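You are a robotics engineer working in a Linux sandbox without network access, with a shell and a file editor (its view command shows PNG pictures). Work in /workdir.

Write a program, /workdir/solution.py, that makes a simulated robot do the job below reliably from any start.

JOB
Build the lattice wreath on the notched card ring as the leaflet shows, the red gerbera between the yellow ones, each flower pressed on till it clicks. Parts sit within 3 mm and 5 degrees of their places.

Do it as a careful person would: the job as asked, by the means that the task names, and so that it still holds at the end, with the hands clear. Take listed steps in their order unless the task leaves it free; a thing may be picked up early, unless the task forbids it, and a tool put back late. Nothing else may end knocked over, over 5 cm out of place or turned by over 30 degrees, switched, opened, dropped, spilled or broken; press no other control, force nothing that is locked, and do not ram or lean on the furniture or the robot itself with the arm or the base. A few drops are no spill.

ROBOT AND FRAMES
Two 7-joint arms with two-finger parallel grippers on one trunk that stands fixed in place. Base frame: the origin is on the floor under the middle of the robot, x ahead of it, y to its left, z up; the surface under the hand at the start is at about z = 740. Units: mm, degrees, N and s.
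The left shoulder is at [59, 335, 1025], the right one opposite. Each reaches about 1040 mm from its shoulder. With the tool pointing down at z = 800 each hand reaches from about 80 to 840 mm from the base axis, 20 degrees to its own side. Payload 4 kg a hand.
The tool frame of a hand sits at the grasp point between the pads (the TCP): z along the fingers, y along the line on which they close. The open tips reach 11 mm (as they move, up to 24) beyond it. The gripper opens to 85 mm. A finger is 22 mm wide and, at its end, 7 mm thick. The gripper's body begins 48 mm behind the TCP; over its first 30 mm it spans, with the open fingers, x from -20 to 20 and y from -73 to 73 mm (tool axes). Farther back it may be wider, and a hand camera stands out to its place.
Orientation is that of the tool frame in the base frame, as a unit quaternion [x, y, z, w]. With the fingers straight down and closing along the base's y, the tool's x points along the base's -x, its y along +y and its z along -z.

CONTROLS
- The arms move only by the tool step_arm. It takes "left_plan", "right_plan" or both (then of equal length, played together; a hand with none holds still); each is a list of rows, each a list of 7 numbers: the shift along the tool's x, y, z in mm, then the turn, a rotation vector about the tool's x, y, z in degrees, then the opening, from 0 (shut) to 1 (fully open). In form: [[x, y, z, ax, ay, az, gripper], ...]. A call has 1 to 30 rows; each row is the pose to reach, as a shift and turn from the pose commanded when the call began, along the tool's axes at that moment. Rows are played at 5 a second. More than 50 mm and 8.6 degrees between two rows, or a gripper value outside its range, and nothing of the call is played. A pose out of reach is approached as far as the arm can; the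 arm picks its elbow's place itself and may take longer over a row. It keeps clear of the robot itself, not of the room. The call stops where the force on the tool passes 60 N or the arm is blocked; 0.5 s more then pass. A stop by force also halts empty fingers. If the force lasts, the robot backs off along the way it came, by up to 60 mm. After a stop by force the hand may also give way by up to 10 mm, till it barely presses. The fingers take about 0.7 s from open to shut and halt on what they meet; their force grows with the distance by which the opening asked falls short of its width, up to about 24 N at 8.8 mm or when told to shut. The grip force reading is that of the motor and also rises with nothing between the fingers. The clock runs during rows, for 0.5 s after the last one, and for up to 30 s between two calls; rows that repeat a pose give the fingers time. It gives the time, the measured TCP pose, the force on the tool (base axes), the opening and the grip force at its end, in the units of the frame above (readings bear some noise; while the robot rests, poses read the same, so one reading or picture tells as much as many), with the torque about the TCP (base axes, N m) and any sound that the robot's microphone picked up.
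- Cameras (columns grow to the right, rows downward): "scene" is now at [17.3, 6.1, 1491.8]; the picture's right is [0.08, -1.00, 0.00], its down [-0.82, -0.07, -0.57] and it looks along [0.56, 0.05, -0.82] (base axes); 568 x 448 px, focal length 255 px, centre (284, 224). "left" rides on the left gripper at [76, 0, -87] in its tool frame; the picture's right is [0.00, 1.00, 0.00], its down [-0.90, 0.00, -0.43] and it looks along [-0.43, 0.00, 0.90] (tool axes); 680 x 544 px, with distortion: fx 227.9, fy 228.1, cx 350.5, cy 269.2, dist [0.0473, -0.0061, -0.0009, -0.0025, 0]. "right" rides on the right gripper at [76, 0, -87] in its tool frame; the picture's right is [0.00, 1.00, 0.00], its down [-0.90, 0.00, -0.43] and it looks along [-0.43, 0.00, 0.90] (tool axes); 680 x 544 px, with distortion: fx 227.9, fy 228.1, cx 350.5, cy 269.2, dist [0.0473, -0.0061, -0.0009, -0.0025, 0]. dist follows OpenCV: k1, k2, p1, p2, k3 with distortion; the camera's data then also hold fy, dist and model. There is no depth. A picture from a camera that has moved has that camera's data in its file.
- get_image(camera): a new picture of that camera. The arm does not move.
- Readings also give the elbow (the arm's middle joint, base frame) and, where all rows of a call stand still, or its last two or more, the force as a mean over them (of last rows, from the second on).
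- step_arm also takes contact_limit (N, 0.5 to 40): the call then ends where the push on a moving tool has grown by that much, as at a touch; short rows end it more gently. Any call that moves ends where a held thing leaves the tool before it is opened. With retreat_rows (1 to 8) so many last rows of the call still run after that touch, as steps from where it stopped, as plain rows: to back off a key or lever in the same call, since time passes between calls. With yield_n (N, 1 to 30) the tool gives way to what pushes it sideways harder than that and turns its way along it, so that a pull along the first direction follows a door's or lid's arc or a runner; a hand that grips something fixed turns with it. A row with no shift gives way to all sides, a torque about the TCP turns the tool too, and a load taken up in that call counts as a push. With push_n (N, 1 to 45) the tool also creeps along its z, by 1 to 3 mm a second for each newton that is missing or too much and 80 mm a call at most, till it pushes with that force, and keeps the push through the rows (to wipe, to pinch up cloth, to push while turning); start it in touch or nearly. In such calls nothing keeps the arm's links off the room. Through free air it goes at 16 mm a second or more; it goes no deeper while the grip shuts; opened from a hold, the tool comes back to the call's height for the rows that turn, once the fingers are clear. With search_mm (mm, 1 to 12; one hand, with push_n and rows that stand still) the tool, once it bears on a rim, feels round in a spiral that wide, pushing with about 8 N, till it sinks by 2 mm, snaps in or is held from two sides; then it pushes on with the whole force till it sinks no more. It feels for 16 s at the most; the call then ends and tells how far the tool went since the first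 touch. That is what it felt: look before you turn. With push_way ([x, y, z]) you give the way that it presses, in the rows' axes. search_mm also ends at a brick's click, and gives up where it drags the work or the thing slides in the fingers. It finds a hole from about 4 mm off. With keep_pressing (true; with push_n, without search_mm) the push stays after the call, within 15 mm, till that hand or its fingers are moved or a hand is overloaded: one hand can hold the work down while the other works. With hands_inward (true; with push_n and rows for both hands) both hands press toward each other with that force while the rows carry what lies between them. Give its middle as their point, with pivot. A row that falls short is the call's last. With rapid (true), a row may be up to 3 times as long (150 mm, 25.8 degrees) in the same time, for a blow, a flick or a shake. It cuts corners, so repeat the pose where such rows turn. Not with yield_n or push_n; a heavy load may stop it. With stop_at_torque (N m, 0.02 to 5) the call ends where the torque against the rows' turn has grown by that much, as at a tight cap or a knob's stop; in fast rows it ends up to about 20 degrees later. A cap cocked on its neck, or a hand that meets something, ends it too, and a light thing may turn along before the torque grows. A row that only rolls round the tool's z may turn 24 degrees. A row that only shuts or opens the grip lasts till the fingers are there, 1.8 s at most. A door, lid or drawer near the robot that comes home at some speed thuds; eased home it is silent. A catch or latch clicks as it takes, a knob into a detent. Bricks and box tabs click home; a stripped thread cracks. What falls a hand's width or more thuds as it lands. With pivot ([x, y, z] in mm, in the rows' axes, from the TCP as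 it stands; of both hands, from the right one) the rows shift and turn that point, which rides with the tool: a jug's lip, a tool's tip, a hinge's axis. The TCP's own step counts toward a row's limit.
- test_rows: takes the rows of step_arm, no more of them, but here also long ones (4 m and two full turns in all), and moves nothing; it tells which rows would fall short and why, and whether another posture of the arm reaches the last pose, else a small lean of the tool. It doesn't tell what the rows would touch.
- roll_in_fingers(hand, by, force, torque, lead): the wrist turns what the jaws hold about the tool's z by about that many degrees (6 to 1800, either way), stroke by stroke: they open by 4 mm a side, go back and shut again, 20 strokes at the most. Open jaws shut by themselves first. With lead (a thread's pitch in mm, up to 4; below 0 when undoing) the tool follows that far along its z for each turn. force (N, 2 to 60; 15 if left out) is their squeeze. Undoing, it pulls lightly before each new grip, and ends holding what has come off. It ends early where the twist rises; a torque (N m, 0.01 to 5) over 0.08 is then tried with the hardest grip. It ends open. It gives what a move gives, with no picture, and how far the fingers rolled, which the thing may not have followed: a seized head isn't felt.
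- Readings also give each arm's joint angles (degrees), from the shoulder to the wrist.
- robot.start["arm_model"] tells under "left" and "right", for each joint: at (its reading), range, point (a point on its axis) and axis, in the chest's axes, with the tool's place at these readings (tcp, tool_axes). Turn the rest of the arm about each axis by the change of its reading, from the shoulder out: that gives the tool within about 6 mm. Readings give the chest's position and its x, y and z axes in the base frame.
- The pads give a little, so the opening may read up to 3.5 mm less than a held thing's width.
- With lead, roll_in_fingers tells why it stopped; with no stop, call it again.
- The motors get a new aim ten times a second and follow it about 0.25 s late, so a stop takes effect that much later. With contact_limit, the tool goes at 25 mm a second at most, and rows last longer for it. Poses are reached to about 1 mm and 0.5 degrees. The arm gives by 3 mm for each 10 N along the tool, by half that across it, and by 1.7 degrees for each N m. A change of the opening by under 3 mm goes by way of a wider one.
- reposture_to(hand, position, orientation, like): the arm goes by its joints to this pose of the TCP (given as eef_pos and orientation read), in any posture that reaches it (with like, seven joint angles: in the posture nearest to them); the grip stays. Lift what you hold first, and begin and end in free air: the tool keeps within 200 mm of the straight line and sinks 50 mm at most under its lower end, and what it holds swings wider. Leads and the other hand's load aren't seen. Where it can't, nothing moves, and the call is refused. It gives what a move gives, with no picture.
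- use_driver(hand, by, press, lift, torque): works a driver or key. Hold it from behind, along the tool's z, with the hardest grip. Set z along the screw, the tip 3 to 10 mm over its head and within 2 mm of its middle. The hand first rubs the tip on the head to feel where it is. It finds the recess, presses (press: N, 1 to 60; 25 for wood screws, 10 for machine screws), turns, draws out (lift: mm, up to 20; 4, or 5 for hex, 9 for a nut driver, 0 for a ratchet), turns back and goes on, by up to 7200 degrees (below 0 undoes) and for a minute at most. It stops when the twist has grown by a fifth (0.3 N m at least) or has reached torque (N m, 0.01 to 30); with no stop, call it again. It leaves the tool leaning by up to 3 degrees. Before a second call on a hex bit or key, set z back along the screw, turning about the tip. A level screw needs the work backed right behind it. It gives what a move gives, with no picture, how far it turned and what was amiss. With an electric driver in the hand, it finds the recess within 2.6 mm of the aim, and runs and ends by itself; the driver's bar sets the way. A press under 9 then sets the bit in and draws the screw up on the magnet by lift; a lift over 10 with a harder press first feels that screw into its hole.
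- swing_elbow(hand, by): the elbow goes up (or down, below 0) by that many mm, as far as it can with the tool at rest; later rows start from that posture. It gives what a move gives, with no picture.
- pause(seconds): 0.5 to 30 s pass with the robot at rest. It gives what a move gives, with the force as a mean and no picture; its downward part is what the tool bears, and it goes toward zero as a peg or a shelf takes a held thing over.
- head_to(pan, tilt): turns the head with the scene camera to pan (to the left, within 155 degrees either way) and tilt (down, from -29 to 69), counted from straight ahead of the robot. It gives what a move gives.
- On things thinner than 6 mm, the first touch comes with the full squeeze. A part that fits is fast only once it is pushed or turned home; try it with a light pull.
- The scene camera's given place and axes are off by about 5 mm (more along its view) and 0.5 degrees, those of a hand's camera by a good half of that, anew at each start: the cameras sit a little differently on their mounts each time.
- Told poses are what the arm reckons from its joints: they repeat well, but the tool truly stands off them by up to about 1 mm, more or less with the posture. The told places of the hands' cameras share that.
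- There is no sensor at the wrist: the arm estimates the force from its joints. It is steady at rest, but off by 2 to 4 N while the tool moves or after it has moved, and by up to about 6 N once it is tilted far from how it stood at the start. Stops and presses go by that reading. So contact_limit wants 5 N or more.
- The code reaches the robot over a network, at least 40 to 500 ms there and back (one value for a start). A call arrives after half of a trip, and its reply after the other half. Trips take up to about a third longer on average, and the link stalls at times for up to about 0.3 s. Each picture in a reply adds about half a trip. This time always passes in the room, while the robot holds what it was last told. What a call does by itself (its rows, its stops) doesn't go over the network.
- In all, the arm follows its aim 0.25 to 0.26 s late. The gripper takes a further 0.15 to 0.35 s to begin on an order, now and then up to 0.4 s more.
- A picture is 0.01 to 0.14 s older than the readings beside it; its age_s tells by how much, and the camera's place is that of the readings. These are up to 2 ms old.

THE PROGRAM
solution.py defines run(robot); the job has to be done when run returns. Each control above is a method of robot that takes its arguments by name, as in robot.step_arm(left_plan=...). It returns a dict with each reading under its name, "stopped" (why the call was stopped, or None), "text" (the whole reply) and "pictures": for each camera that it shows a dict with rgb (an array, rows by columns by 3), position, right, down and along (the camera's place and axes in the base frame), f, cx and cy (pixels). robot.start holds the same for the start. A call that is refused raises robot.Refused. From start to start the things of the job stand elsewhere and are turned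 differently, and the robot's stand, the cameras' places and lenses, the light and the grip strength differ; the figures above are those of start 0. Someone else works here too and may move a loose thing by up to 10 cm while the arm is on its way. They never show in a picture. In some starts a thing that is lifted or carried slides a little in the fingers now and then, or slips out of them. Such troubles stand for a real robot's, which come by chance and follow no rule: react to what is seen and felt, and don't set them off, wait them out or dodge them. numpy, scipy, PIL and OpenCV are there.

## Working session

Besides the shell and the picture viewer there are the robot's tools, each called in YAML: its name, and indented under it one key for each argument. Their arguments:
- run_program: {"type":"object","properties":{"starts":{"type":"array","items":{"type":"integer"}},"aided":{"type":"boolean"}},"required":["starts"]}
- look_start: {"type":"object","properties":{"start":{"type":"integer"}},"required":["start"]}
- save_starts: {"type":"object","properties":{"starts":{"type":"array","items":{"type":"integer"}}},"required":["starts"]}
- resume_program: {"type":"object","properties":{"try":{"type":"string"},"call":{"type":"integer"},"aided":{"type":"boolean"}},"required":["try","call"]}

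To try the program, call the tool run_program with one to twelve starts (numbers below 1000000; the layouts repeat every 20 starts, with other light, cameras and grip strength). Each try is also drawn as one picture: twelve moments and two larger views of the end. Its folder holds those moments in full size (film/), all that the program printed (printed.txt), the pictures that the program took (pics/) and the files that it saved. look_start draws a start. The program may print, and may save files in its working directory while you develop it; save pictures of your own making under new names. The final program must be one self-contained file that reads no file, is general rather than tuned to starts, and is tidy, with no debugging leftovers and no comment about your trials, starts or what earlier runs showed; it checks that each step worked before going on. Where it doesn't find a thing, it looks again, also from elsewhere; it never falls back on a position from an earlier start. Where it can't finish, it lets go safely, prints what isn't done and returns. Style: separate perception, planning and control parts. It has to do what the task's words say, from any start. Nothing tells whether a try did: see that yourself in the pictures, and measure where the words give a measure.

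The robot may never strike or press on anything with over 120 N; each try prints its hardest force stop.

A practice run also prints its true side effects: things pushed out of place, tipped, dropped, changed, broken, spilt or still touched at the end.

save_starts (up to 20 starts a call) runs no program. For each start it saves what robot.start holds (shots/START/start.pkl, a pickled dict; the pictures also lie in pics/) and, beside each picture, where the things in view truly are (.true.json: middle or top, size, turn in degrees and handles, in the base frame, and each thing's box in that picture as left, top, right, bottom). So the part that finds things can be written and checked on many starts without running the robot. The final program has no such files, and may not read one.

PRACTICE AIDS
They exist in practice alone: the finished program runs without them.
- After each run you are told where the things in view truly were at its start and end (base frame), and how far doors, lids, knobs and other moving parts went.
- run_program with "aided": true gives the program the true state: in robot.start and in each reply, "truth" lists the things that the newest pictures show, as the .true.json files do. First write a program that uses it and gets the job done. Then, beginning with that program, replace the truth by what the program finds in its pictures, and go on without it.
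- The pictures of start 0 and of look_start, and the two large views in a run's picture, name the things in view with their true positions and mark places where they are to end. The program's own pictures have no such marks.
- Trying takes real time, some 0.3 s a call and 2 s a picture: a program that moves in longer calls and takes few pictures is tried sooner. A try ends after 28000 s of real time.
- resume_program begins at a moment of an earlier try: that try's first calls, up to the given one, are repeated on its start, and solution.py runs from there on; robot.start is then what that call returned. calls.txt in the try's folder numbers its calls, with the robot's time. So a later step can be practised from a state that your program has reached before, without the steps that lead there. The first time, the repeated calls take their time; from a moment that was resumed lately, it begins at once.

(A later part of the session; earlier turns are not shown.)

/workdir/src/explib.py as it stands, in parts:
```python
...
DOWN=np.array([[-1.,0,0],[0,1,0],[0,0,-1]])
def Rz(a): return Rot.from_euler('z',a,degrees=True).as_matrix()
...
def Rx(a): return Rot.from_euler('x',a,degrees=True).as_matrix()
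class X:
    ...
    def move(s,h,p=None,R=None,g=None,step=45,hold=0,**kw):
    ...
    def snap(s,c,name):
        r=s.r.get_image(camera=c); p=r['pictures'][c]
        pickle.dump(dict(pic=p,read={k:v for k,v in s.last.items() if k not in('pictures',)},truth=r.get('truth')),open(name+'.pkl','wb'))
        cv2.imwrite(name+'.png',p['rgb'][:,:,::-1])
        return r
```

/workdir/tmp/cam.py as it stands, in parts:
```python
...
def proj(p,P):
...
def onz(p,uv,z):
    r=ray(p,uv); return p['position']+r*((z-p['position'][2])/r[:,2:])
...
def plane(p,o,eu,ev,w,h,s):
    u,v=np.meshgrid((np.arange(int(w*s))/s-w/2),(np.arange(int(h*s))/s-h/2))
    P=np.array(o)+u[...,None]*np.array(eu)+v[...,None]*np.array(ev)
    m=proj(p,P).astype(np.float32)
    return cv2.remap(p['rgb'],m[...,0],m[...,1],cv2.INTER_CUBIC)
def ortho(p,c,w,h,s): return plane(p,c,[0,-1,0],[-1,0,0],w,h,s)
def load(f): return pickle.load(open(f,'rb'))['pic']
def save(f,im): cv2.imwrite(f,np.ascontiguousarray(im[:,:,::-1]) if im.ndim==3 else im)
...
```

```bash
cd /workdir; cut -c1-200 runs/004_start0/printed.txt | head -52
```

```text
left to [ 450.  380. 1000.] at [450.5, 379.8, 1000.3] F [0.0, -0.1, -0.7] w 85.1 0.1 stop None t 1.4 [] {}
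right to [427.  50. 900.] at [426.7, 50.3, 899.9] F [1.2, 0.1, 0.8] w 85.1 0.0 stop None t 3.6 [] {}
[27.3, 41.4, -33.3, 81.2, 23.9, 64.3, 115.7] [307.7, -209.0, 1343.0] ["right joints allow a turn about the tool's z of: [350.0, -80.0]"]
right to [418.2  71.2 860. ] at [418.7, 70.7, 860.1] F [1.1, -1.8, -0.8] w 85.1 0.0 stop None t 6.1 [] {}
[25.2, 48.8, -42.9, 81.1, 34.4, 63.9, 151.3] [347.1, -203.2, 1305.0] ["right joints allow a turn about the tool's z of: [360.0, -40.0]"]
right to [397.  80. 900.] at [396.7, 80.4, 899.8] F [1.2, -1.6, 0.1] w 85.1 0.0 stop None t 8.7 [] {}
[16.5, 64.5, -83.4, 79.8, 63.6, 88.3, 175.5] [425.1, -234.1, 1212.0] ["right joints allow a turn about the tool's z of: [360.0, 0.0]"]
right to [397.  20. 820.] at [396.7, 19.5, 820.4] F [2.7, -1.5, 0.3] w 85.1 0.0 stop None t 10.6 [] {}
[7.9, 69.1, -80.6, 94.8, 69.6, 79.5, 170.8] [448.1, -287.0, 1181.1] ["right joints allow a turn about the tool's z of: [360.0, -10.0]"]
right to [367.  50. 820.] at [367.5, 50.4, 820.0] F [1.6, -1.6, 0.7] w 85.1 0.1 stop None t 14.2 [] {}
[16.0, 59.8, -67.0, 94.2, 59.3, 68.3, 82.3] [409.0, -239.0, 1242.0] ["right joints allow a turn about the tool's z of: [350.0, -100.0]"]
right to [418.2  28.8 860. ] at [418.1, 28.7, 859.8] F [2.5, -0.3, 0.0] w 85.1 0.1 stop None t 16.7 [] {}
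[12.9, 53.4, -61.0, 88.0, 48.8, 68.5, 51.8] [388.1, -263.8, 1280.0] ["right joints allow a turn about the tool's z of: [310.0, -140.0]"]
right to [397.  20. 900.] at [397.1, 19.5, 900.2] F [0.4, -0.7, -0.9] w 85.1 0.0 stop None t 19.1 [] {}
[15.0, 43.3, -53.7, 90.2, 37.3, 65.7, 12.8] [337.0, -264.0, 1334.1] ["right joints allow a turn about the tool's z of: [270.0, -180.0]"]
right to [ 400. -380.  950.] at [401.3, -380.1, 950.9] F [0.0, 0.4, -0.5] w 85.1 0.0 stop None t 22.6 [] {}
left to [427.  50. 900.] at [426.3, 50.0, 899.6] F [0.0, 1.4, 0.0] w 85.1 0.1 stop None t 25.2 [] {}
[13.7, 34.4, -36.3, 95.5, 23.1, 57.7, 122.2] [289.1, 281.0, 1374.1] ["left joints allow a turn about the tool's z of: [90.0, -360.0]"]
left to [418.2  71.2 860. ] at [418.2, 71.8, 860.8] F [0.7, 1.4, -0.7] w 85.1 0.0 stop None t 27.6 [] {}
[19.9, 33.0, -23.3, 102.3, 17.0, 48.3, 83.8] [276.0, 258.1, 1379.0] ["left joints allow a turn about the tool's z of: [130.0, -330.0]"]
left to [397.  80. 900.] at [397.4, 79.9, 900.5] F [0.3, 1.4, -1.3] w 85.1 0.1 stop None t 30.1 [] {}
[26.6, 25.5, -13.5, 103.9, 7.3, 51.4, 46.9] [223.0, 254.1, 1404.8] ["left joints allow a turn about the tool's z of: [180.0, -290.0]"]
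left to [367.  50. 820.] at [367.1, 49.4, 818.9] F [1.2, 1.9, 0.2] w 85.1 0.1 stop None t 33.8 [] {}
[20.0, 37.3, -32.6, 109.6, 29.7, 41.5, 109.7] [298.9, 250.0, 1361.1] ["left joints allow a turn about the tool's z of: [100.0, -360.0]"]
left to [418.2  28.8 860. ] at [418.9, 28.7, 860.4] F [-0.7, 1.2, -2.0] w 85.1 0.1 stop None t 36.2 [] {}
[11.5, 42.4, -46.4, 96.7, 35.8, 56.8, 154.1] [335.9, 280.8, 1339.0] ["left joints allow a turn about the tool's z of: [40.0, -360.0]"]
left to [397.  20. 900.] at [397.0, 20.4, 899.8] F [0.1, 0.1, -0.4] w 85.1 0.1 stop None t 38.7 [] {}
[1.3, 61.2, -87.0, 95.6, 61.7, 84.5, 175.1] [426.0, 333.0, 1233.1] ["left joints allow a turn about the tool's z of: [0.0, -360.0]"]
left to [397.  80. 820.] at [396.6, 80.4, 820.5] F [-0.2, 0.6, -0.7] w 85.1 0.0 stop None t 40.6 [] {}
[-6.4, 66.8, -83.0, 108.2, 69.8, 76.8, 172.3] [441.0, 384.0, 1196.0] ["left joints allow a turn about the tool's z of: [0.0, -360.0]"]
left to [400. 380. 950.] at [400.5, 379.6, 949.3] F [0.1, 1.0, -0.5] w 85.1 0.1 stop None t 44.0 [] {}
right to [ 450. -150. 1050.] at [450.0, -149.9, 1050.0] F [1.7, -2.4, -0.5] w 85.1 0.0 stop None t 49.7 [] {}
left to [420. 330. 850.] at [420.1, 330.2, 849.9] F [-1.0, 1.2, 0.2] w 85.1 0.1 stop None t 51.4 [] {}
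[420.1, 330.3, 850.0] [0.0, 1.0, -0.001, -0.002] 52.2
[419.6, 331.2, 849.7] [0.0, 1.0, -0.002, -0.002] 53.0
[419.6, 331.2, 849.7] [0.0, 1.0, -0.001, -0.002] 53.9
[419.6, 331.2, 849.7] [0.0, 1.0, -0.001, -0.002] 54.7
[419.2, 332.0, 849.7] [0.0, 1.0, -0.002, -0.002] 55.5
[419.2, 332.0, 849.7] [0.0, 1.0, -0.001, -0.002] 56.4
[419.2, 332.0, 849.7] [0.0, 1.0, -0.001, -0.002] 57.2
[419.2, 332.0, 849.7] [0.0, 1.0, -0.001, -0.002] 58.0
[419.6, 331.1, 850.1] [0.0, 1.0, -0.001, -0.002] 58.9
[419.5, 331.1, 850.1] [0.0, 1.0, -0.001, -0.002] 59.7
[419.6, 331.1, 850.1] [0.0, 1.0, -0.001, -0.002] 60.5
[420.1, 330.1, 849.8] [0.0, 1.0, -0.001, -0.002] 61.4
[420.0, 330.1, 849.8]
[420.0, 330.1, 849.8]
[420.1, 330.1, 849.8]
[('notched card ring', [397.0, 50.0, 766.0], [288.0, 288.0, 53.0], -90.0, 0, [740.0, 793.0], {}), ('bronze plait', [405.0, 377.0, 747.0], [293.0, 293.0, 14.0], -89.0, 0, [740.0, 754.0], {}), ('fern sp
[('notched card ring', [397.0, 50.0, 766.0], [288.0, 288.0, 53.0], -90.0, 0, [740.0, 793.0], {}), ('bronze plait', [405.0, 377.0, 747.0], [293.0, 293.0, 14.0], -89.0, 0, [740.0, 754.0], {}), ('fern sp
left to [384.5 364.  790. ] at [384.8, 364.5, 790.2] F [0.0, 0.3, -0.6] w 72.4 0.0 stop None t 66.7 [] {}
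[('notched card ring', [397.0, 50.0, 766.0], [288.0, 288.0, 53.0], -90.0, 0, [740.0, 793.0], {}), ('bronze plait', [405.0, 377.0, 747.0], [293.0, 293.0, 14.0], -89.0, 0, [740.0, 754.0], {}), ('fern sp
```

```bash
cd /workdir; cat src/explib.py > solution.py; cat >> solution.py <<'EOF'
def tr(r,w):
    print([(t['name'][:6],t['centre'],t['yaw'],t['tilt']) for t in r['truth'] if w in t['name']])
def show(x,name):
    x.move('left',[430,150,1000],DOWN,hold=1)
    x.snap('left',name+'_own')
    for j,(t,dz) in enumerate(((90,0),(125,0))):
        R=Rx(t)@Rz(90)@DOWN
        tgt=np.array([430,150,1000-22+dz])
        x.move('right',tgt-R@np.array([60,0,5]),R,hold=1)
        x.snap('right',f'{name}_side{j}')
    x.move('right',[430,0,1020],Rx(90)@Rz(90)@DOWN)
def run(robot):
    x=X(robot)
    robot.head_to(pan=120,tilt=0); robot.get_image(camera='scene')
    x.move('left',[420,330,810],DOWN,hold=2)
    for k in range(12):
        x.last=robot.step_arm(left_plan=[[0.3 if k<6 else -0.3,0.3 if k<6 else -0.3,0,0,0,0,1]]); p=x.snap('left',f's{k}')['pictures']['left']; print(x.last['left_eef_pos'],p['position'],p['along'],x.last['left_joint angles'])
    R=Rx(90)@DOWN
    x.move('right',[450,-100,1000],R)
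    for name,p,g in(('ger',[389,367,767],.85),('dai',[272,213,766],.7),('fern',[601,98,765.5],.4)):
        x.move('left',[p[0],p[1],830],DOWN,g=g,hold=2)
        x.move('left',p,DOWN,hold=2,step=20); x.snap('left',name+'_open')
        L=x.move('left',g=0,hold=6); x.snap('left',name+'_shut')
        x.move('left',[p[0],p[1],850],DOWN,step=20)
        x.move('left',[430,150,1000],DOWN,hold=1); tr(x.snap('left',name+'_own'),name)
        for j,(t,a) in enumerate(((90,0),(90,90),(125,90))):
            R=Rx(t)@DOWN
            x.move('left',[430,150,1000],Rz(a)@DOWN,hold=1)
            x.move('right',np.array([430,150,975])-R@np.array([70,0,35]),R,hold=1)
            x.snap('right',f'{name}_side{j}')
            x.move('right',[500,0,975],Rx(90)@DOWN)
        x.move('left',[p[0],p[1],830],DOWN)
        x.move('left',[p[0],p[1],p[2]+.5],DOWN,step=15,hold=1)
        x.move('left',g=g,hold=4)
        x.move('left',[p[0],p[1],830],DOWN)
    print('.'*1500)
EOF
```

```text
(no output)
```

run_program:
  starts: [0]
  aided: true

```text
start 0: the program ran to its end; ended at 122 s after 100 calls; force stops 0; side effects: none; picture: runs/005_start0/film.png
truly, at the start (base frame, mm): notched card ring middle [397.0, 50.0, 766.0], turned -90.0 degrees; long lattice stick middle [365.0, -127.0, 757.0], turned 1.0 degrees; long lattice stick middle [366.0, -154.0, 757.0], turned 1.0 degrees; long lattice stick middle [367.0, -181.0, 757.0], turned 1.0 degrees; short lattice stick middle [369.0, -289.0, 757.0], turned 1.0 degrees; short lattice stick middle [635.0, -183.0, 743.0], turned 111.0 degrees; long lattice stick middle [367.0, -208.0, 757.0], turned 1.0 degrees; long lattice stick middle [368.0, -235.0, 757.0], turned 1.0 degrees; long lattice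 stick middle [368.0, -262.0, 757.0], turned 1.0 degrees; short lattice stick middle [370.0, -343.0, 757.0], turned 1.0 degrees; short lattice stick middle [441.0, -473.0, 743.0], turned 166.0 degrees; bronze plait middle [405.0, 377.0, 747.0], turned -89.0 degrees; fern sprig middle [601.0, 145.0, 744.0], turned 90.0 degrees; fern sprig middle [669.0, -1.0, 744.0], turned -87.0 degrees; fern sprig middle [597.0, -142.0, 749.0], turned -169.0 degrees; fern sprig middle [637.0, -280.0, 744.0], turned 153.0 degrees
truly, at the end (base frame, mm): notched card ring middle [397.0, 50.0, 766.0], turned -90.0 degrees; long lattice stick middle [365.0, -127.0, 757.0], turned 1.0 degrees; long lattice stick middle [366.0, -154.0, 757.0], turned 1.0 degrees; long lattice stick middle [367.0, -181.0, 757.0], turned 1.0 degrees; short lattice stick middle [369.0, -289.0, 757.0], turned 1.0 degrees; short lattice stick middle [635.0, -183.0, 743.0], turned 111.0 degrees; long lattice stick middle [367.0, -208.0, 757.0], turned 1.0 degrees; long lattice stick middle [368.0, -235.0, 757.0], turned 1.0 degrees; long lattice stick middle [368.0, -262.0, 757.0], turned 1.0 degrees; short lattice stick middle [370.0, -343.0, 757.0], turned 1.0 degrees; bronze plait middle [405.0, 377.0, 747.0], turned -89.0 degrees; fern sprig middle [600.0, 146.0, 744.0], turned 90.0 degrees; fern sprig middle [669.0, -1.0, 744.0], turned -87.0 degrees; fern sprig middle [597.0, -142.0, 749.0], turned -169.0 degrees; fern sprig middle [637.0, -280.0, 744.0], turned 153.0 degrees; yellow gerbera head middle [468.0, 333.0, 751.0], turned -81.0 degrees
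w 85.1 0.1 stop None t 108.0 [] {}
right to [500.   0. 975.] at [500.0, 0.1, 975.1] F [0.9, -0.8, 0.5] w 85.1 0.0 stop None t 109.5 [] {}
left to [ 430.  150. 1000.] at [430.2, 150.3, 999.9] F [-0.7, 1.1, -1.1] w 16.0 23.8 stop None t 110.5 [] {}
right to [500.  121.3 954.9] at [501.7, 45.4, 967.9] F [1.8, -0.8, 0.5] w 85.1 0.0 stop stopped in row 4 (right hand): the arm was blocked (upper arm on something outside); the commanded pose is now the measured one t 112.6 [] {}
right to [500.   0. 975.] at [499.7, -0.6, 974.8] F [1.8, -0.9, 0.4] w 85.1 0.0 stop None t 113.9 [] {}
left to [601.  98. 830.] at [601.7, 98.5, 829.5] F [0.1, 0.8, 0.0] w 16.0 24.3 stop None t 116.9 [] {}
left to [601.  98. 766.] at [600.8, 97.8, 768.4] F [-0.9, 0.6, 4.1] w 16.0 24.0 stop None t 118.8 [] {}
left to [600.8  97.8 768.4] at [600.7, 97.8, 768.4] F [-0.5, 0.8, -1.1] w 34.0 0.1 stop None t 121.2 [] {}
left to [601.  98. 830.] at [600.8, 98.3, 827.6] F [-1.0, 1.4, -1.7] w 34.0 0.0 stop None t 122.2 [] {}
.........................................................................................................................................................................................................................................................................................................................................................................................................................................................................................................................................................................................................................................................................................................................................................................................................................................................................................................................................................................................................................................................................................................................................................................................................................................................................................................................................................................................................................................................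...................................................................................................
```

```bash
cd /workdir; cut -c1-170 runs/005_start0/printed.txt | head -13; grep -v "^right" runs/005_start0/printed.txt | sed -n '14,100p' | grep -E " 76[5-7]|^\[" | cut -c1-200; cd tmp; python3 -c "
from cam import *
d='../runs/005_start0/'
S=[load(d+f's{k}.pkl') for k in range(12)]
def o(p):
    q=dict(S[0]);q['rgb']=p['rgb'];return cv2.cvtColor(ortho(q,[370,300,757],100,160,4),cv2.COLOR_RGB2GRAY).astype(np.float32)
for p in S:
    w=np.eye(2,3,dtype=np.float32); _,w=cv2.findTransformECC(o(S[0]),o(p),w,cv2.MOTION_TRANSLATION)
    print((w[::-1,2]/4).round(2),(onz(p,[[300,130]],757)-onz(S[0],[[300,130]],757)).round(2))
rows=[]
for n in('ger','dai','fern'):
    r=[cv2.imread(d+n+'_own.png')[240:400,260:440]]+[np.rot90(cv2.imread(d+f'{n}_side{j}.png')[80:260,270:430],1) for j in range(3)]
    rows.append(np.hstack(r))
cv2.imwrite('a.png',cv2.resize(np.vstack(rows),None,fx=2,fy=2,interpolation=cv2.INTER_CUBIC))
"
```

```text
left to [420. 330. 810.] at [419.7, 329.4, 809.6] F [-1.1, -0.3, -2.0] w 85.1 0.1 stop None t 5.1 [] {}
[419.4, 330.3, 810.1] [343.7 329.8 896.3] [ 4.320e-01  6.000e-04 -9.018e-01] [-18.2, 31.7, -24.5, 120.8, 24.3, 32.1, 156.1]
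[419.4, 330.2, 810.1] [343.7 329.7 896.3] [ 4.318e-01  5.000e-04 -9.019e-01] [-18.2, 31.7, -24.5, 120.8, 24.3, 32.1, 156.1]
[419.0, 331.1, 809.6] [343.1 330.8 896.3] [ 4.314e-01  9.000e-04 -9.021e-01] [-18.3, 31.7, -24.5, 120.9, 24.4, 32.1, 156.2]
[419.0, 331.1, 809.7] [343.1 330.7 896.3] [ 0.4315  0.001  -0.9021] [-18.3, 31.7, -24.5, 120.9, 24.4, 32.1, 156.2]
[419.0, 331.1, 809.7] [343.1 330.7 896.3] [ 0.4314  0.001  -0.9021] [-18.3, 31.7, -24.5, 120.9, 24.4, 32.1, 156.2]
[418.5, 331.8, 809.9] [342.7 331.6 896.6] [ 4.317e-01  5.000e-04 -9.021e-01] [-18.5, 31.7, -24.5, 121.0, 24.4, 32.0, 156.3]
[418.5, 331.7, 809.9] [342.8 331.6 896.6] [ 4.317e-01  5.000e-04 -9.021e-01] [-18.5, 31.6, -24.5, 121.0, 24.4, 32.0, 156.3]
[418.9, 331.0, 810.0] [343.2 330.6 896.5] [ 4.317e-01  7.000e-04 -9.020e-01] [-18.3, 31.7, -24.5, 120.9, 24.4, 32.1, 156.2]
[418.8, 331.1, 810.0] [343.2 330.6 896.5] [ 4.317e-01  7.000e-04 -9.020e-01] [-18.3, 31.7, -24.5, 120.9, 24.4, 32.1, 156.2]
[419.7, 330.0, 809.9] [343.7 329.5 896.7] [ 4.315e-01  3.000e-04 -9.021e-01] [-18.2, 31.7, -24.5, 120.8, 24.4, 32.1, 156.0]
[419.6, 330.1, 809.8] [343.7 329.6 896.7] [ 4.315e-01  2.000e-04 -9.021e-01] [-18.2, 31.7, -24.5, 120.8, 24.4, 32.1, 156.0]
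[419.7, 330.1, 809.8] [343.7 329.6 896.7] [ 4.315e-01  3.000e-04 -9.021e-01] [-18.2, 31.7, -24.5, 120.8, 24.4, 32.1, 156.0]
left to [389. 367. 767.] at [388.8, 366.7, 766.6] F [0.6, 0.6, -0.1] w 72.4 0.1 stop None t 24.2 [] {}
left to [388.8 366.7 766.6] at [388.9, 366.8, 766.9] F [0.9, 0.7, -0.2] w 54.7 24.2 stop None t 26.9 [] {}
[]
left to [389.  367.  767.5] at [388.3, 367.7, 767.0] F [-0.1, 0.1, 0.2] w 54.7 23.6 stop None t 50.9 [] {}
left to [388.3 367.7 767. ] at [388.3, 367.7, 767.0] F [-0.2, 0.4, 0.5] w 72.4 0.1 stop None t 53.0 [] {}
left to [272. 213. 766.] at [272.0, 213.0, 766.0] F [0.0, 0.6, -0.3] w 59.7 0.0 stop None t 57.9 [] {}
left to [272. 213. 766.] at [272.1, 213.0, 766.2] F [0.2, 0.7, -0.4] w 43.5 23.9 stop None t 60.7 [] {}
[]
left to [272.  213.  766.5] at [272.7, 213.3, 767.1] F [0.3, 0.5, -1.9] w 43.5 24.5 stop None t 84.3 [] {}
left to [272.7 213.3 767.1] at [272.8, 213.3, 767.2] F [0.3, 0.4, -1.3] w 60.0 0.0 stop None t 86.3 [] {}
left to [601.   98.  765.5] at [601.1, 97.5, 767.5] F [-1.0, 1.8, 3.5] w 34.4 0.3 stop None t 91.9 [] {}
left to [601.1  97.5 767.5] at [602.0, 97.8, 768.6] F [-0.4, 1.5, 4.9] w 16.0 23.8 stop None t 94.9 [] {}
[('fern s', [430.0, 196.0, 975.0], 90.0, 1), ('fern s', [669.0, -1.0, 744.0], -87.0, 0), ('fern s', [597.0, -142.0, 749.0], -169.0, 7), ('fern s', [637.0, -280.0, 744.0], 153.0, 0)]
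left to [601.  98. 766.] at [600.8, 97.8, 768.4] F [-0.9, 0.6, 4.1] w 16.0 24.0 stop None t 118.8 [] {}
[0. 0.] [[0. 0. 0.]]
[-0.03 -0.04] [[-0.03 -0.11  0.  ]]
[-0.55  0.88] [[-0.7   1.07  0.  ]]
[-0.51  0.82] [[-0.69  0.99  0.  ]]
[-0.52  0.82] [[-0.7   0.99  0.  ]]
[-1.01  1.7 ] [[-1.09  1.76  0.  ]]
[-0.98  1.66] [[-0.99  1.76  0.  ]]
[-0.46  0.76] [[-0.58  0.82  0.  ]]
[-0.47  0.79] [[-0.58  0.81  0.  ]]
[ 0.06 -0.15] [[-0.13 -0.36  0.  ]]
[ 0.02 -0.08] [[-0.13 -0.29  0.  ]]
[ 0.03 -0.07] [[-0.13 -0.28  0.  ]]
```

View /workdir/tmp/a.png

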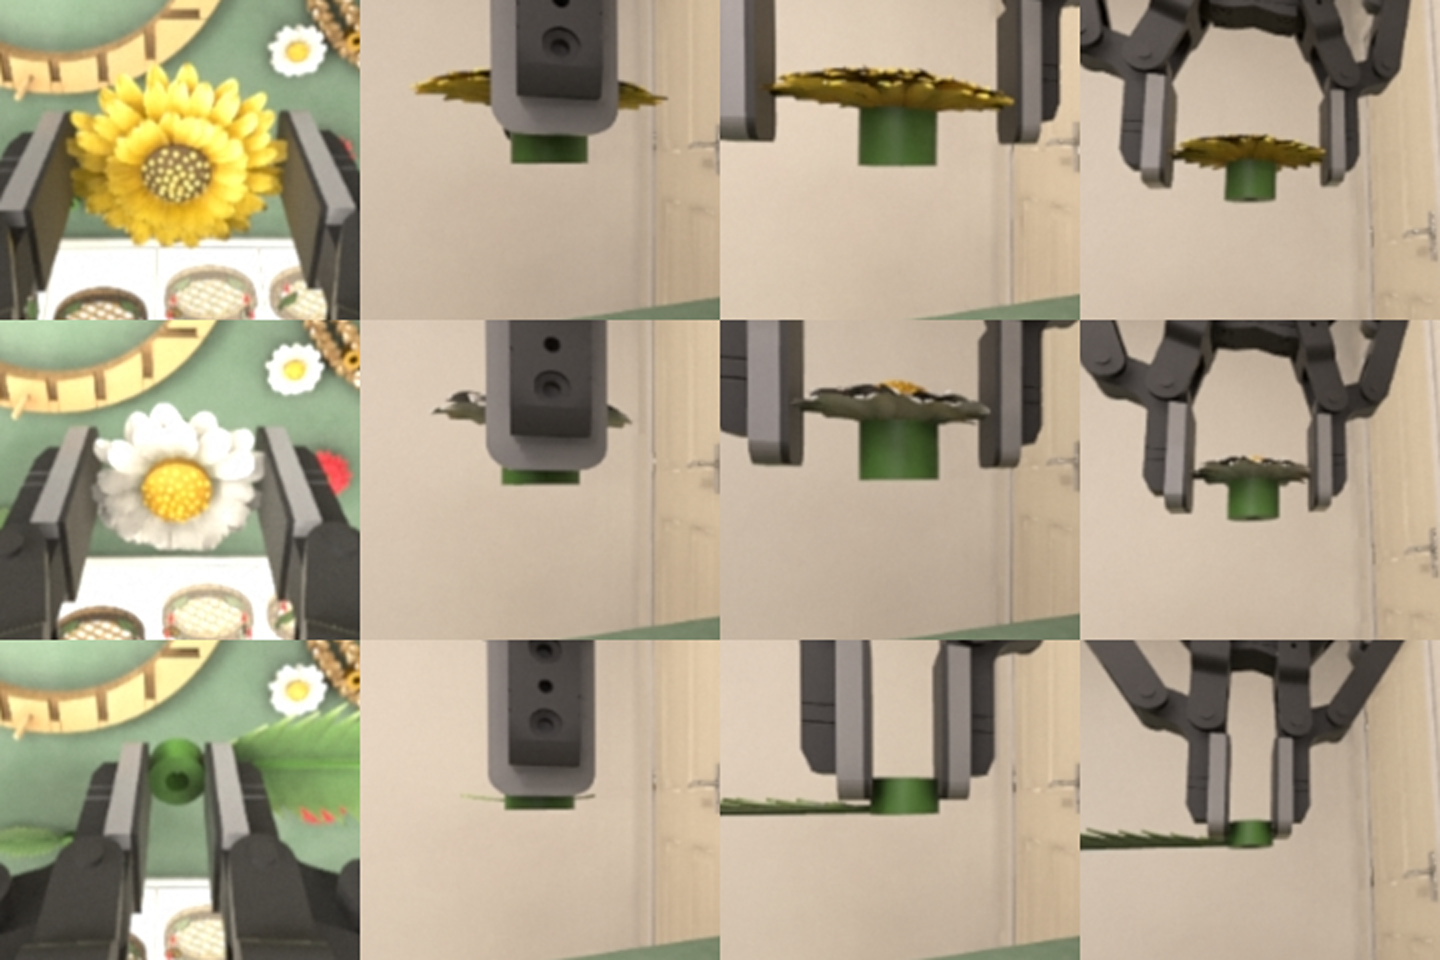

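```bash
cd /workdir
cd tmp; cat > ringfit.py <<'EOF'
from cam import *
from scipy.spatial.transform import Rotation as Rot
from scipy.optimize import least_squares
from scipy.ndimage import map_coordinates, gaussian_filter
np.set_printoptions(suppress=True,precision=2,linewidth=200)
def model(g):
    Ro,Ri,pitch,w,e0,e1,e2=g
    P=[];N=[]
    for a in np.radians(np.arange(1,360,2.)):
        u=np.array([np.cos(a),np.sin(a)])
        for r,r0,s in((Ro,144,1),(Ri,115,-1)):
            if np.min(np.abs(np.abs(u*r0)[:,None]-np.array([0,38.3,76.6])))>6.5: P.append(u*r);N.append(u*s)
    for q in range(4):
        M=Rot.from_euler('z',90*q,degrees=True).as_matrix()[:2,:2]
        for k in range(-2,3):
            e=(e0,e1,e2)[abs(k)]; en=(133,133,114)[abs(k)]
            for s in(-1,1):
                x0=np.sqrt(115**2-(k*38.3+s*4)**2)
                for x in np.arange(x0+3,en-2,3): P.append(M@[x,k*pitch+s*w/2]);N.append(M@[0,-s])
                P.append(M@[e,k*pitch+s*1]);N.append(M@[-1,0])
    return np.array(P),np.array(N)
def corr(p,c):
    A=np.array([p['right'],p['down'],p['along']]).T
    q=dict(p);q['position']=p['position']+A@c[:3];B=A@Rot.from_rotvec(c[3:6],degrees=True).as_matrix()
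    q['right'],q['down'],q['along']=B.T;return q
def world(P,r,z):
    M=Rot.from_euler('z',r[2],degrees=True).as_matrix()[:2,:2]
    return np.c_[P@M.T+r[:2],np.full(len(P),z)]
def measure(p,W,W2,k):
    im=gaussian_filter(p['rgb'][...,0]*.7+p['rgb'][...,1]*.3,0.6)
    uv=proj(p,W);n=proj(p,W2)-uv
    T=W+np.cross(W2-W,[0,0,1]);t=proj(p,T)-uv;t/=np.linalg.norm(t,axis=1,keepdims=True)+1e-9
    n-=t*(n*t).sum(1,keepdims=True);n/=np.linalg.norm(n,axis=1,keepdims=True)+1e-9
    s=np.arange(-k-1,k+1.01,.25);pts=uv[:,None]+n[:,None]*s[None,:,None]
    v=map_coordinates(im,[pts[...,1],pts[...,0]],order=3,mode='nearest')
    g=v[:,:-4]-v[:,4:];s=s[2:-2];j=g[:,1:-1].argmax(1)+1;i=np.arange(len(j))
    a,b,c=g[i,j-1],g[i,j],g[i,j+1]
    ok=(b>6)&(b>=a)&(b>=c)&(uv[:,0]>6)&(uv[:,0]<674)&(uv[:,1]>6)&(uv[:,1]<295)
    off=s[j]+.25*(a-c)/(2*(a-2*b+c)-1e-9)
    return ok,uv+n*off[:,None],n
if __name__=='__main__':
  d='../runs/004_start0/'
  D=[pickle.load(open(d+f'cal_{h}{i}.pkl','rb')) for h in('right','left') for i in range(7)]
  pics=[x['pic'] for x in D]
  for i,x in enumerate(D):
    h=('right','left')[i//7];R=Rot.from_quat(x['read'][h+'_orientation']).as_matrix();p=x['pic'];A=np.array([p['right'],p['down'],p['along']]).T
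    print(R.T@(p['position']-x['read'][h+'_eef_pos']),end=' ')
  print()
  x=np.r_[144,115,38.3,8,133.3,133.3,114.3, 397,50,0,762, np.zeros(12), 0,0, np.zeros(14*6)]
  def cam(x,i):
    q=corr(pics[i],x[11+6*(i//7):17+6*(i//7)]);e=x[25+6*i:31+6*i];q=corr(q,np.r_[0,0,0,e[3:]]);q['position']=q['position']+e[:3];return q
  for k in(9,5,2,1.5):
    P,N=model(x[:7]);ms=[measure(cam(x,i),world(P,x[7:10],x[10]),world(P+N*.5,x[7:10],x[10]),k) for i in range(14)]
    def res(x):
        P,N=model(x[:7]);W=world(P,x[7:10],x[10])
        r=[(((proj(cam(x,i),W)-m[1])*m[2]).sum(1)+x[23+i//7])[m[0]] for i,m in enumerate(ms)]
        return np.concatenate(r+[[(x[0]-144)*50],(x[25:].reshape(-1,6)*[.7,.7,.7,5,5,5]).ravel()])
    o=least_squares(res,x,loss='soft_l1',f_scale=.3,max_nfev=12);x=o.x
    print(k,np.median(abs(o.fun)),x[:11],x[11:17],x[17:23],x[23:25])
  print(x[25:].reshape(-1,6))
  pickle.dump(([cam(x,i) for i in range(14)],x),open('cal0.pkl','wb'))
EOF
time python3 ringfit.py
```

```text
[ 75.95  -0.35 -86.7 ] [ 76.22  -0.31 -86.74] [ 76.88  -0.09 -87.01] [ 76.38  -0.22 -86.81] [ 76.28  -0.17 -86.96] [ 76.13  -0.17 -86.48] [ 75.95   0.29 -86.99] [ 75.77   0.2  -86.85] [ 75.74  -0.56 -86.82] [ 76.4   -0.39 -86.7 ] [ 75.63   0.15 -86.35] [ 75.92   0.31 -86.84] [ 76.28   0.64 -86.71] [ 76.03   0.64 -86.59] 
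9 0.40729481120686173 [143.54 115.46  37.98   8.01 133.04 132.99 114.11 397.21  50.06   0.14 760.92] [ 0.07  1.56 -3.77 -0.28  0.03 -0.09] [ 0.19 -0.46  3.1  -0.65  0.29  0.07] [-0.26  0.11]
5 0.13714384297537724 [143.73 115.97  38.03   8.17 133.11 133.18 114.2  397.04  50.05   0.16 760.66] [ 0.18  2.52 -4.04 -0.02  0.   -0.07] [ 0.28  0.32  3.91 -0.35  0.3   0.03] [-0.    0.23]
2 0.10867180681330202 [143.96 116.22  38.09   8.31 133.45 133.48 114.46 397.33  50.06   0.04 760.36] [ 0.34  3.41 -3.98  0.21 -0.05  0.02] [ 0.56  1.13  4.33 -0.12  0.27  0.13] [0.08 0.32]
1.5 0.10848460427983156 [144.   116.29  38.11   8.36 133.54 133.56 114.54 397.33  50.06   0.04 760.31] [ 0.35  3.4  -4.03  0.2  -0.05  0.02] [ 0.57  1.11  4.31 -0.12  0.27  0.13] [0.11 0.36]
[[ 0.28  0.05  0.6   0.04 -0.01  0.  ]
 [ 0.06  0.08  0.54  0.03  0.06  0.04]
 [-0.07  0.25  0.35 -0.09  0.12 -0.02]
 [-0.06 -0.17  0.3  -0.07  0.11  0.06]
 [ 0.06 -0.18  0.57  0.12 -0.03  0.01]
 [ 0.24 -0.    0.68  0.03 -0.16 -0.04]
 [ 0.01 -0.09  0.36 -0.09 -0.14 -0.04]
 [ 0.49 -0.07 -0.01  0.03  0.04  0.01]
 [-0.17  0.49 -0.27  0.01  0.08  0.03]
 [-0.74  0.37 -0.34 -0.09  0.04  0.03]
 [ 0.08 -0.01 -0.23  0.03  0.04  0.  ]
 [ 0.03 -0.24 -0.42  0.02 -0.06 -0.02]
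 [-0.19 -0.13 -0.36 -0.09 -0.12 -0.02]
 [-0.3  -0.27 -0.42  0.02 -0.11 -0.05]]
real	0m16.226s
user	0m20.568s
sys	0m0.224s
```

```bash
cd /workdir/tmp; cat > t.py <<'EOF'
from ringfit import *
C,x=pickle.load(open('cal0.pkl','rb'))
az=np.radians([-8.4,-45,-81.6,116,154]);pg=world(130*np.c_[np.cos(az),np.sin(az)],x[7:10],776)
rows=[]
for P in pg:
    r=[]
    for p in sorted(C,key=lambda p:-np.linalg.norm((P-p['position'])[:2])/np.linalg.norm(P-p['position'])**2):
        uv=proj(p,P+[0,0,20])
        if not(10<uv[0]<670 and 10<uv[1]<290): continue
        d=P-p['position'];d[2]=0;d/=np.linalg.norm(d)
        im=plane(p,P,np.cross(d,[0,0,1]),[0,0,-1],16,44,8).copy()
        for u in(-2.5,2.5): im[::6,int(64+u*8)]=(255,0,0)
        for z in(760,793): im[int(176-(z-776)*8),::4]=(0,0,255)
        r.append(im)
    rows+=r[:2]
a=np.hstack(rows)
d='../runs/003_start0/'
T=[corr(load(d+f'top{i}.pkl'),x[17:23]) for i in range(7)]
S=corr(load('../runs/005_start0/s0.pkl'),x[17:23])
e=world(130*np.c_[np.cos(az),np.sin(az)],[405,377,1],754)
b=np.hstack([ortho(p,e[i],32,32,8) for p,i in((T[1],0),(T[1],1),(T[2],2),(T[2],3),(T[2],4))])
b[128,::4]=(255,0,0);b[::4,128::256]=(255,0,0)
def wall(p,az):
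    u=np.array([np.cos(az),np.sin(az),0]);im=plane(p,np.r_[x[7:9],750]+116*u,np.cross(u,[0,0,1]),[0,0,-1],32,24,10).copy()
    im=np.clip((im.astype(float)-60)*1.6,0,255).astype(np.uint8)
    for z in(740,745,750,755,760): im[120-(z-750)*10,:40]=(0,0,255)
    return im
c=np.hstack([wall(C[3],np.pi/2),wall(C[13],-np.pi/2),wall(C[4],0),wall(C[10],0)])
save('a.png',np.vstack([a,b,c]))
EOF
python3 t.py
```

```text
(no output)
```

View /workdir/tmp/a.png

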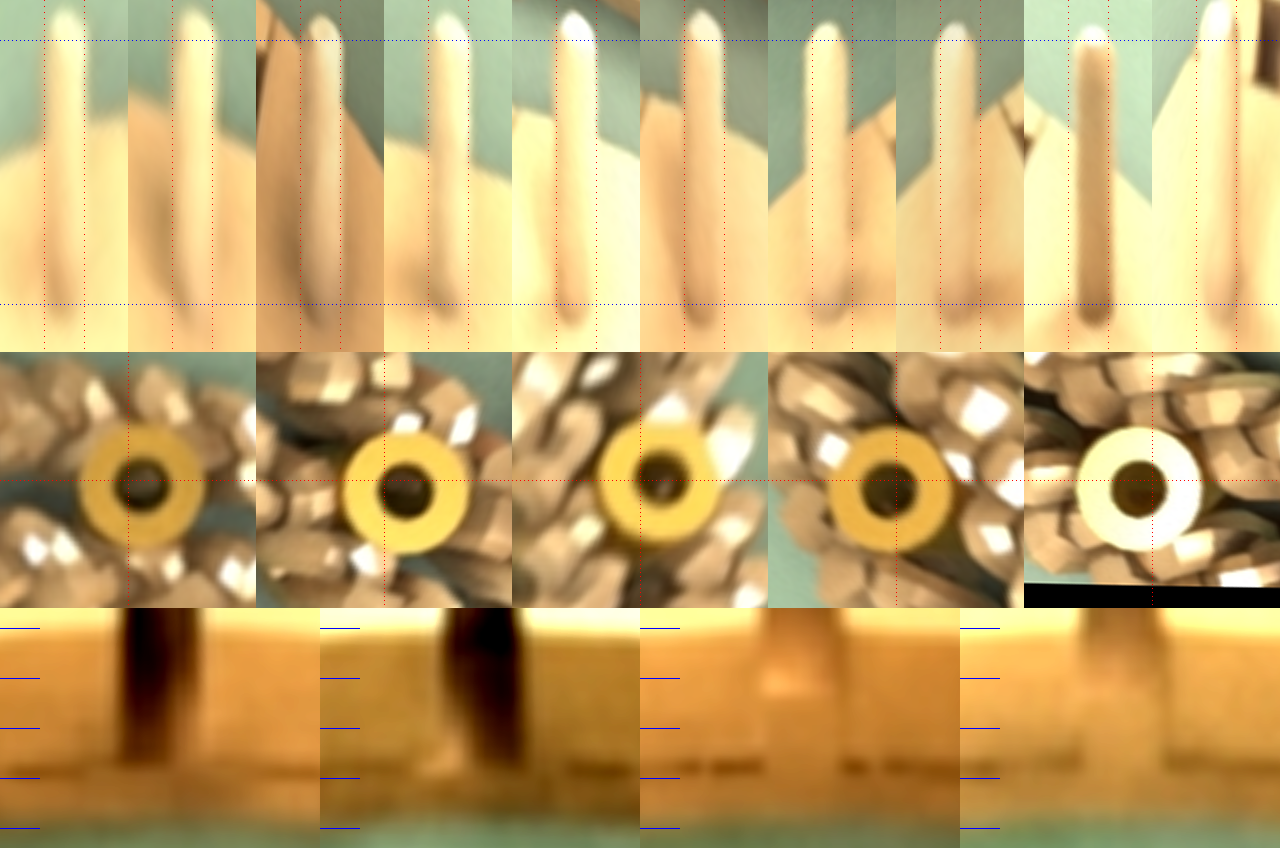

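```bash
cd /workdir/tmp; cat > t.py <<'EOF'
from ringfit import *
C,x=pickle.load(open('cal0.pkl','rb'))
az=np.radians([-8.4,-45,-81.6,116,154]);L=130*np.c_[np.cos(az),np.sin(az)];pg=world(L,x[7:10],786)
PG=[]
for P,l in zip(pg,L):
    A=[];b=[]
    for p in C:
        uv=proj(p,P+[0,0,8])
        if not(10<uv[0]<670 and 10<uv[1]<295): continue
        d=P-p['position'];d[2]=0
        if np.linalg.norm(d)<50: continue
        d/=np.linalg.norm(d);e=np.cross(d,[0,0,1])
        im=plane(p,P,e,[0,0,-1],16,6,10).astype(float).mean(0)
        g=np.linalg.norm(gaussian_filter(im,(3,0),order=(1,0)),axis=1)
        i=40+g[40:70].argmax();j=90+g[90:120].argmax()
        if abs(j-i-50)<6: A.append(e[:2]);b.append(((i+j)/2-80)/10)
    o=least_squares(lambda v:np.array(A)@v-b,[0,0],loss='soft_l1',f_scale=.1);q=l+o.x;PG.append(q)
    print(q,np.hypot(*q).round(2),np.degrees(np.arctan2(q[1],q[0])).round(2),o.fun)
d='../runs/003_start0/'
T=[corr(load(d+f'top{i}.pkl'),x[17:23]) for i in range(7)]+[corr(load('../runs/'+f+'.pkl'),x[17:23]) for f in('005_start0/s0','004_start0/f0','004_start0/f1','005_start0/ger_open')]
e=world(np.array(PG),[405,377,1],754)
yy,xx=np.mgrid[-50:51,-50:51]/5;rr=np.hypot(xx,yy);K=((rr>3.5)&(rr<8))*1.;K/=K.sum();K2=(rr<3.5)*1.;K3=((rr>8)&(rr<10))*1.;K-=K2/K2.sum()*.7+K3/K3.sum()*.3
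for P in e:
    obs=[]
    for p in T:
        uv=proj(p,P)
        if not(20<uv[0]<660 and 20<uv[1]<295) or np.linalg.norm(P-p['position'])>260: continue
        im=ortho(p,P,30,30,5)[...,0].astype(np.float32);s=cv2.matchTemplate(im,K.astype(np.float32),cv2.TM_CCORR);j,i=np.unravel_index(s.argmax(),s.shape)
        obs.append((p,proj(p,P+[-(j-25)/5,-(i-25)/5,0])))
    if len(obs)>1: X,r=tri(obs);print(X-P,len(obs),np.abs(r).max())
# leaflet
Lf=[corr(load(d+f'leaf{i}.pkl'),x[17:23]) for i in range(7)]
n=np.array([-265,0,193.]);n/=np.linalg.norm(n)
f=lambda x,y:(679-x,543-(y+140))
a,e=tri([(Lf[1],f(151,143)),(Lf[0],(679-(60+105/2.2),543-(120+319/2.2)))])
c,e=tri([(Lf[4],f(937-680,535-404)),(Lf[0],(679-(60+803/2.2),543-(120+640/2.2)))]);print(a,c)
ev=-np.array([np.sin(np.radians(33)),0,np.cos(np.radians(33))]);eu=np.array([0,-1,0])
i1=plane(Lf[4],c+eu*50+ev*70,eu,ev,100,100,7)
i2=plane(Lf[5],c+eu*50+ev*70,eu,ev,100,100,7)
F=corr(load('../runs/005_start0/fern_open.pkl'),x[17:23])
i3=np.hstack([ortho(T[6],[601,145,743],140,60,5),ortho(F,[601,145,743],140,60,5)])
save('a.png',np.vstack([np.hstack([i1,i2]),i3]))
EOF
python3 t.py
```

```text
[128.95 -19.38] 130.4 -8.55 [-0.05 -0.    0.05 -0.  ]
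[ 83.99 -88.18] 121.78 -46.39 [ 0. -0.]
[  17.39 -125.36] 126.56 -82.1 [-0.02 -0.02 -0.02  0.07]
[-58.13 116.09] 129.83 116.6 [ 0.03 -0.01 -0.02  0.07 -0.11  0.01]
[-116.55   58.05] 130.21 153.52 [-0.14 -0.05  0.25  0.03]
[ 4.99 -4.81  0.01] 2 0.0
[-0.28 -1.85  4.32] 3 0.4
[ 0.31 -0.86  3.78] 5 1.6
[ 1.58 -2.38  7.1 ] 4 2.3
[857.9  332.33 977.74] [786.31  23.25 865.33]
```

View /workdir/tmp/a.png

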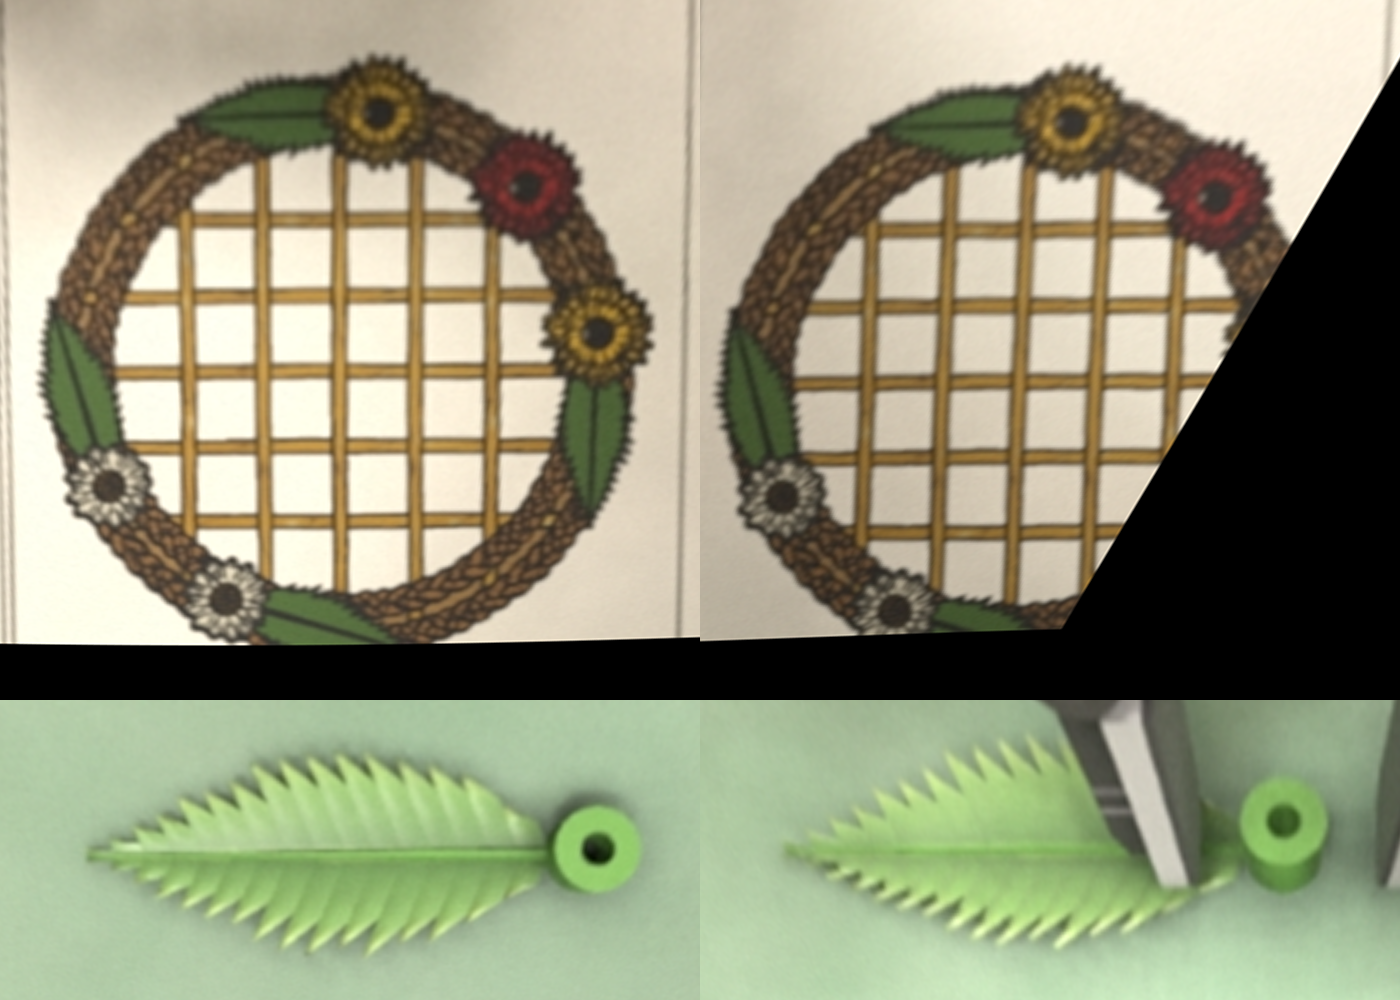

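```bash
cd /workdir/tmp; cat > t.py <<'EOF'
from ringfit import *
a=[cv2.imread(f'../runs/00{i}_start0/pics/000_left.png').astype(float) for i in(3,4,5)]
print([np.abs(a[0]-b).mean() for b in a])
C,x=pickle.load(open('cal0.pkl','rb'))
az=np.radians([-8.5,-45,-81.5,116.5,153.5]);PG=130*np.c_[np.cos(az),np.sin(az)]
d='../runs/003_start0/'
T=[corr(load(d+f'top{i}.pkl'),x[17:23]) for i in range(7)]+[corr(load('../runs/'+f+'.pkl'),x[17:23]) for f in('005_start0/s0','004_start0/f0','004_start0/f1','005_start0/ger_open')]
e=world(np.array(PG),[405,377,1],754)
yy,xx=np.mgrid[-50:51,-50:51]/5;rr=np.hypot(xx,yy);K=((rr>3.5)&(rr<8))*1.;K/=K.sum();K2=(rr<3.5)*1.;K3=((rr>8)&(rr<10))*1.;K-=K2/K2.sum()*.7+K3/K3.sum()*.3
for P in e:
    print()
    for p in T:
        uv=proj(p,P)
        if not(20<uv[0]<660 and 20<uv[1]<295) or np.linalg.norm(P-p['position'])>260: continue
        im=ortho(p,P,30,30,5)[...,0].astype(np.float32);s=cv2.matchTemplate(im,K.astype(np.float32),cv2.TM_CCORR);j,i=np.unravel_index(s.argmax(),s.shape)
        dd=P-p['position'];print(dd[:2]/-dd[2],-(j-25)/5,-(i-25)/5,end=' | ')
EOF
python3 t.py
```

```text
[np.float64(0.0), np.float64(0.0), np.float64(0.0)]

[ 0.36 -0.14] -0.6 -1.4 | 
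[ 0.51 -0.5 ] -0.8 -1.8 | [ 0.09 -0.7 ] -1.4 -2.6 | 
[ 0.11 -0.71] -1.8 -2.0 | [ 0.58 -0.59] 0.2 -1.2 | [ 0.44 -0.46] 0.2 -0.8 | 
[-0.34  0.64] -1.6 1.6 | [0.13 0.9 ] -0.2 1.4 | [-0.02  0.9 ] 0.8 2.8 | [0.28 1.07] 1.6 3.2 | [0.3 1.3] 1.4 3.8 | 
[-0.31  0.44] -1.6 0.6 | [-0.33  0.57] -0.4 2.0 | [-0.2   0.57] -0.2 2.0 | [-0.3   0.68] -0.6 2.4 | 
```

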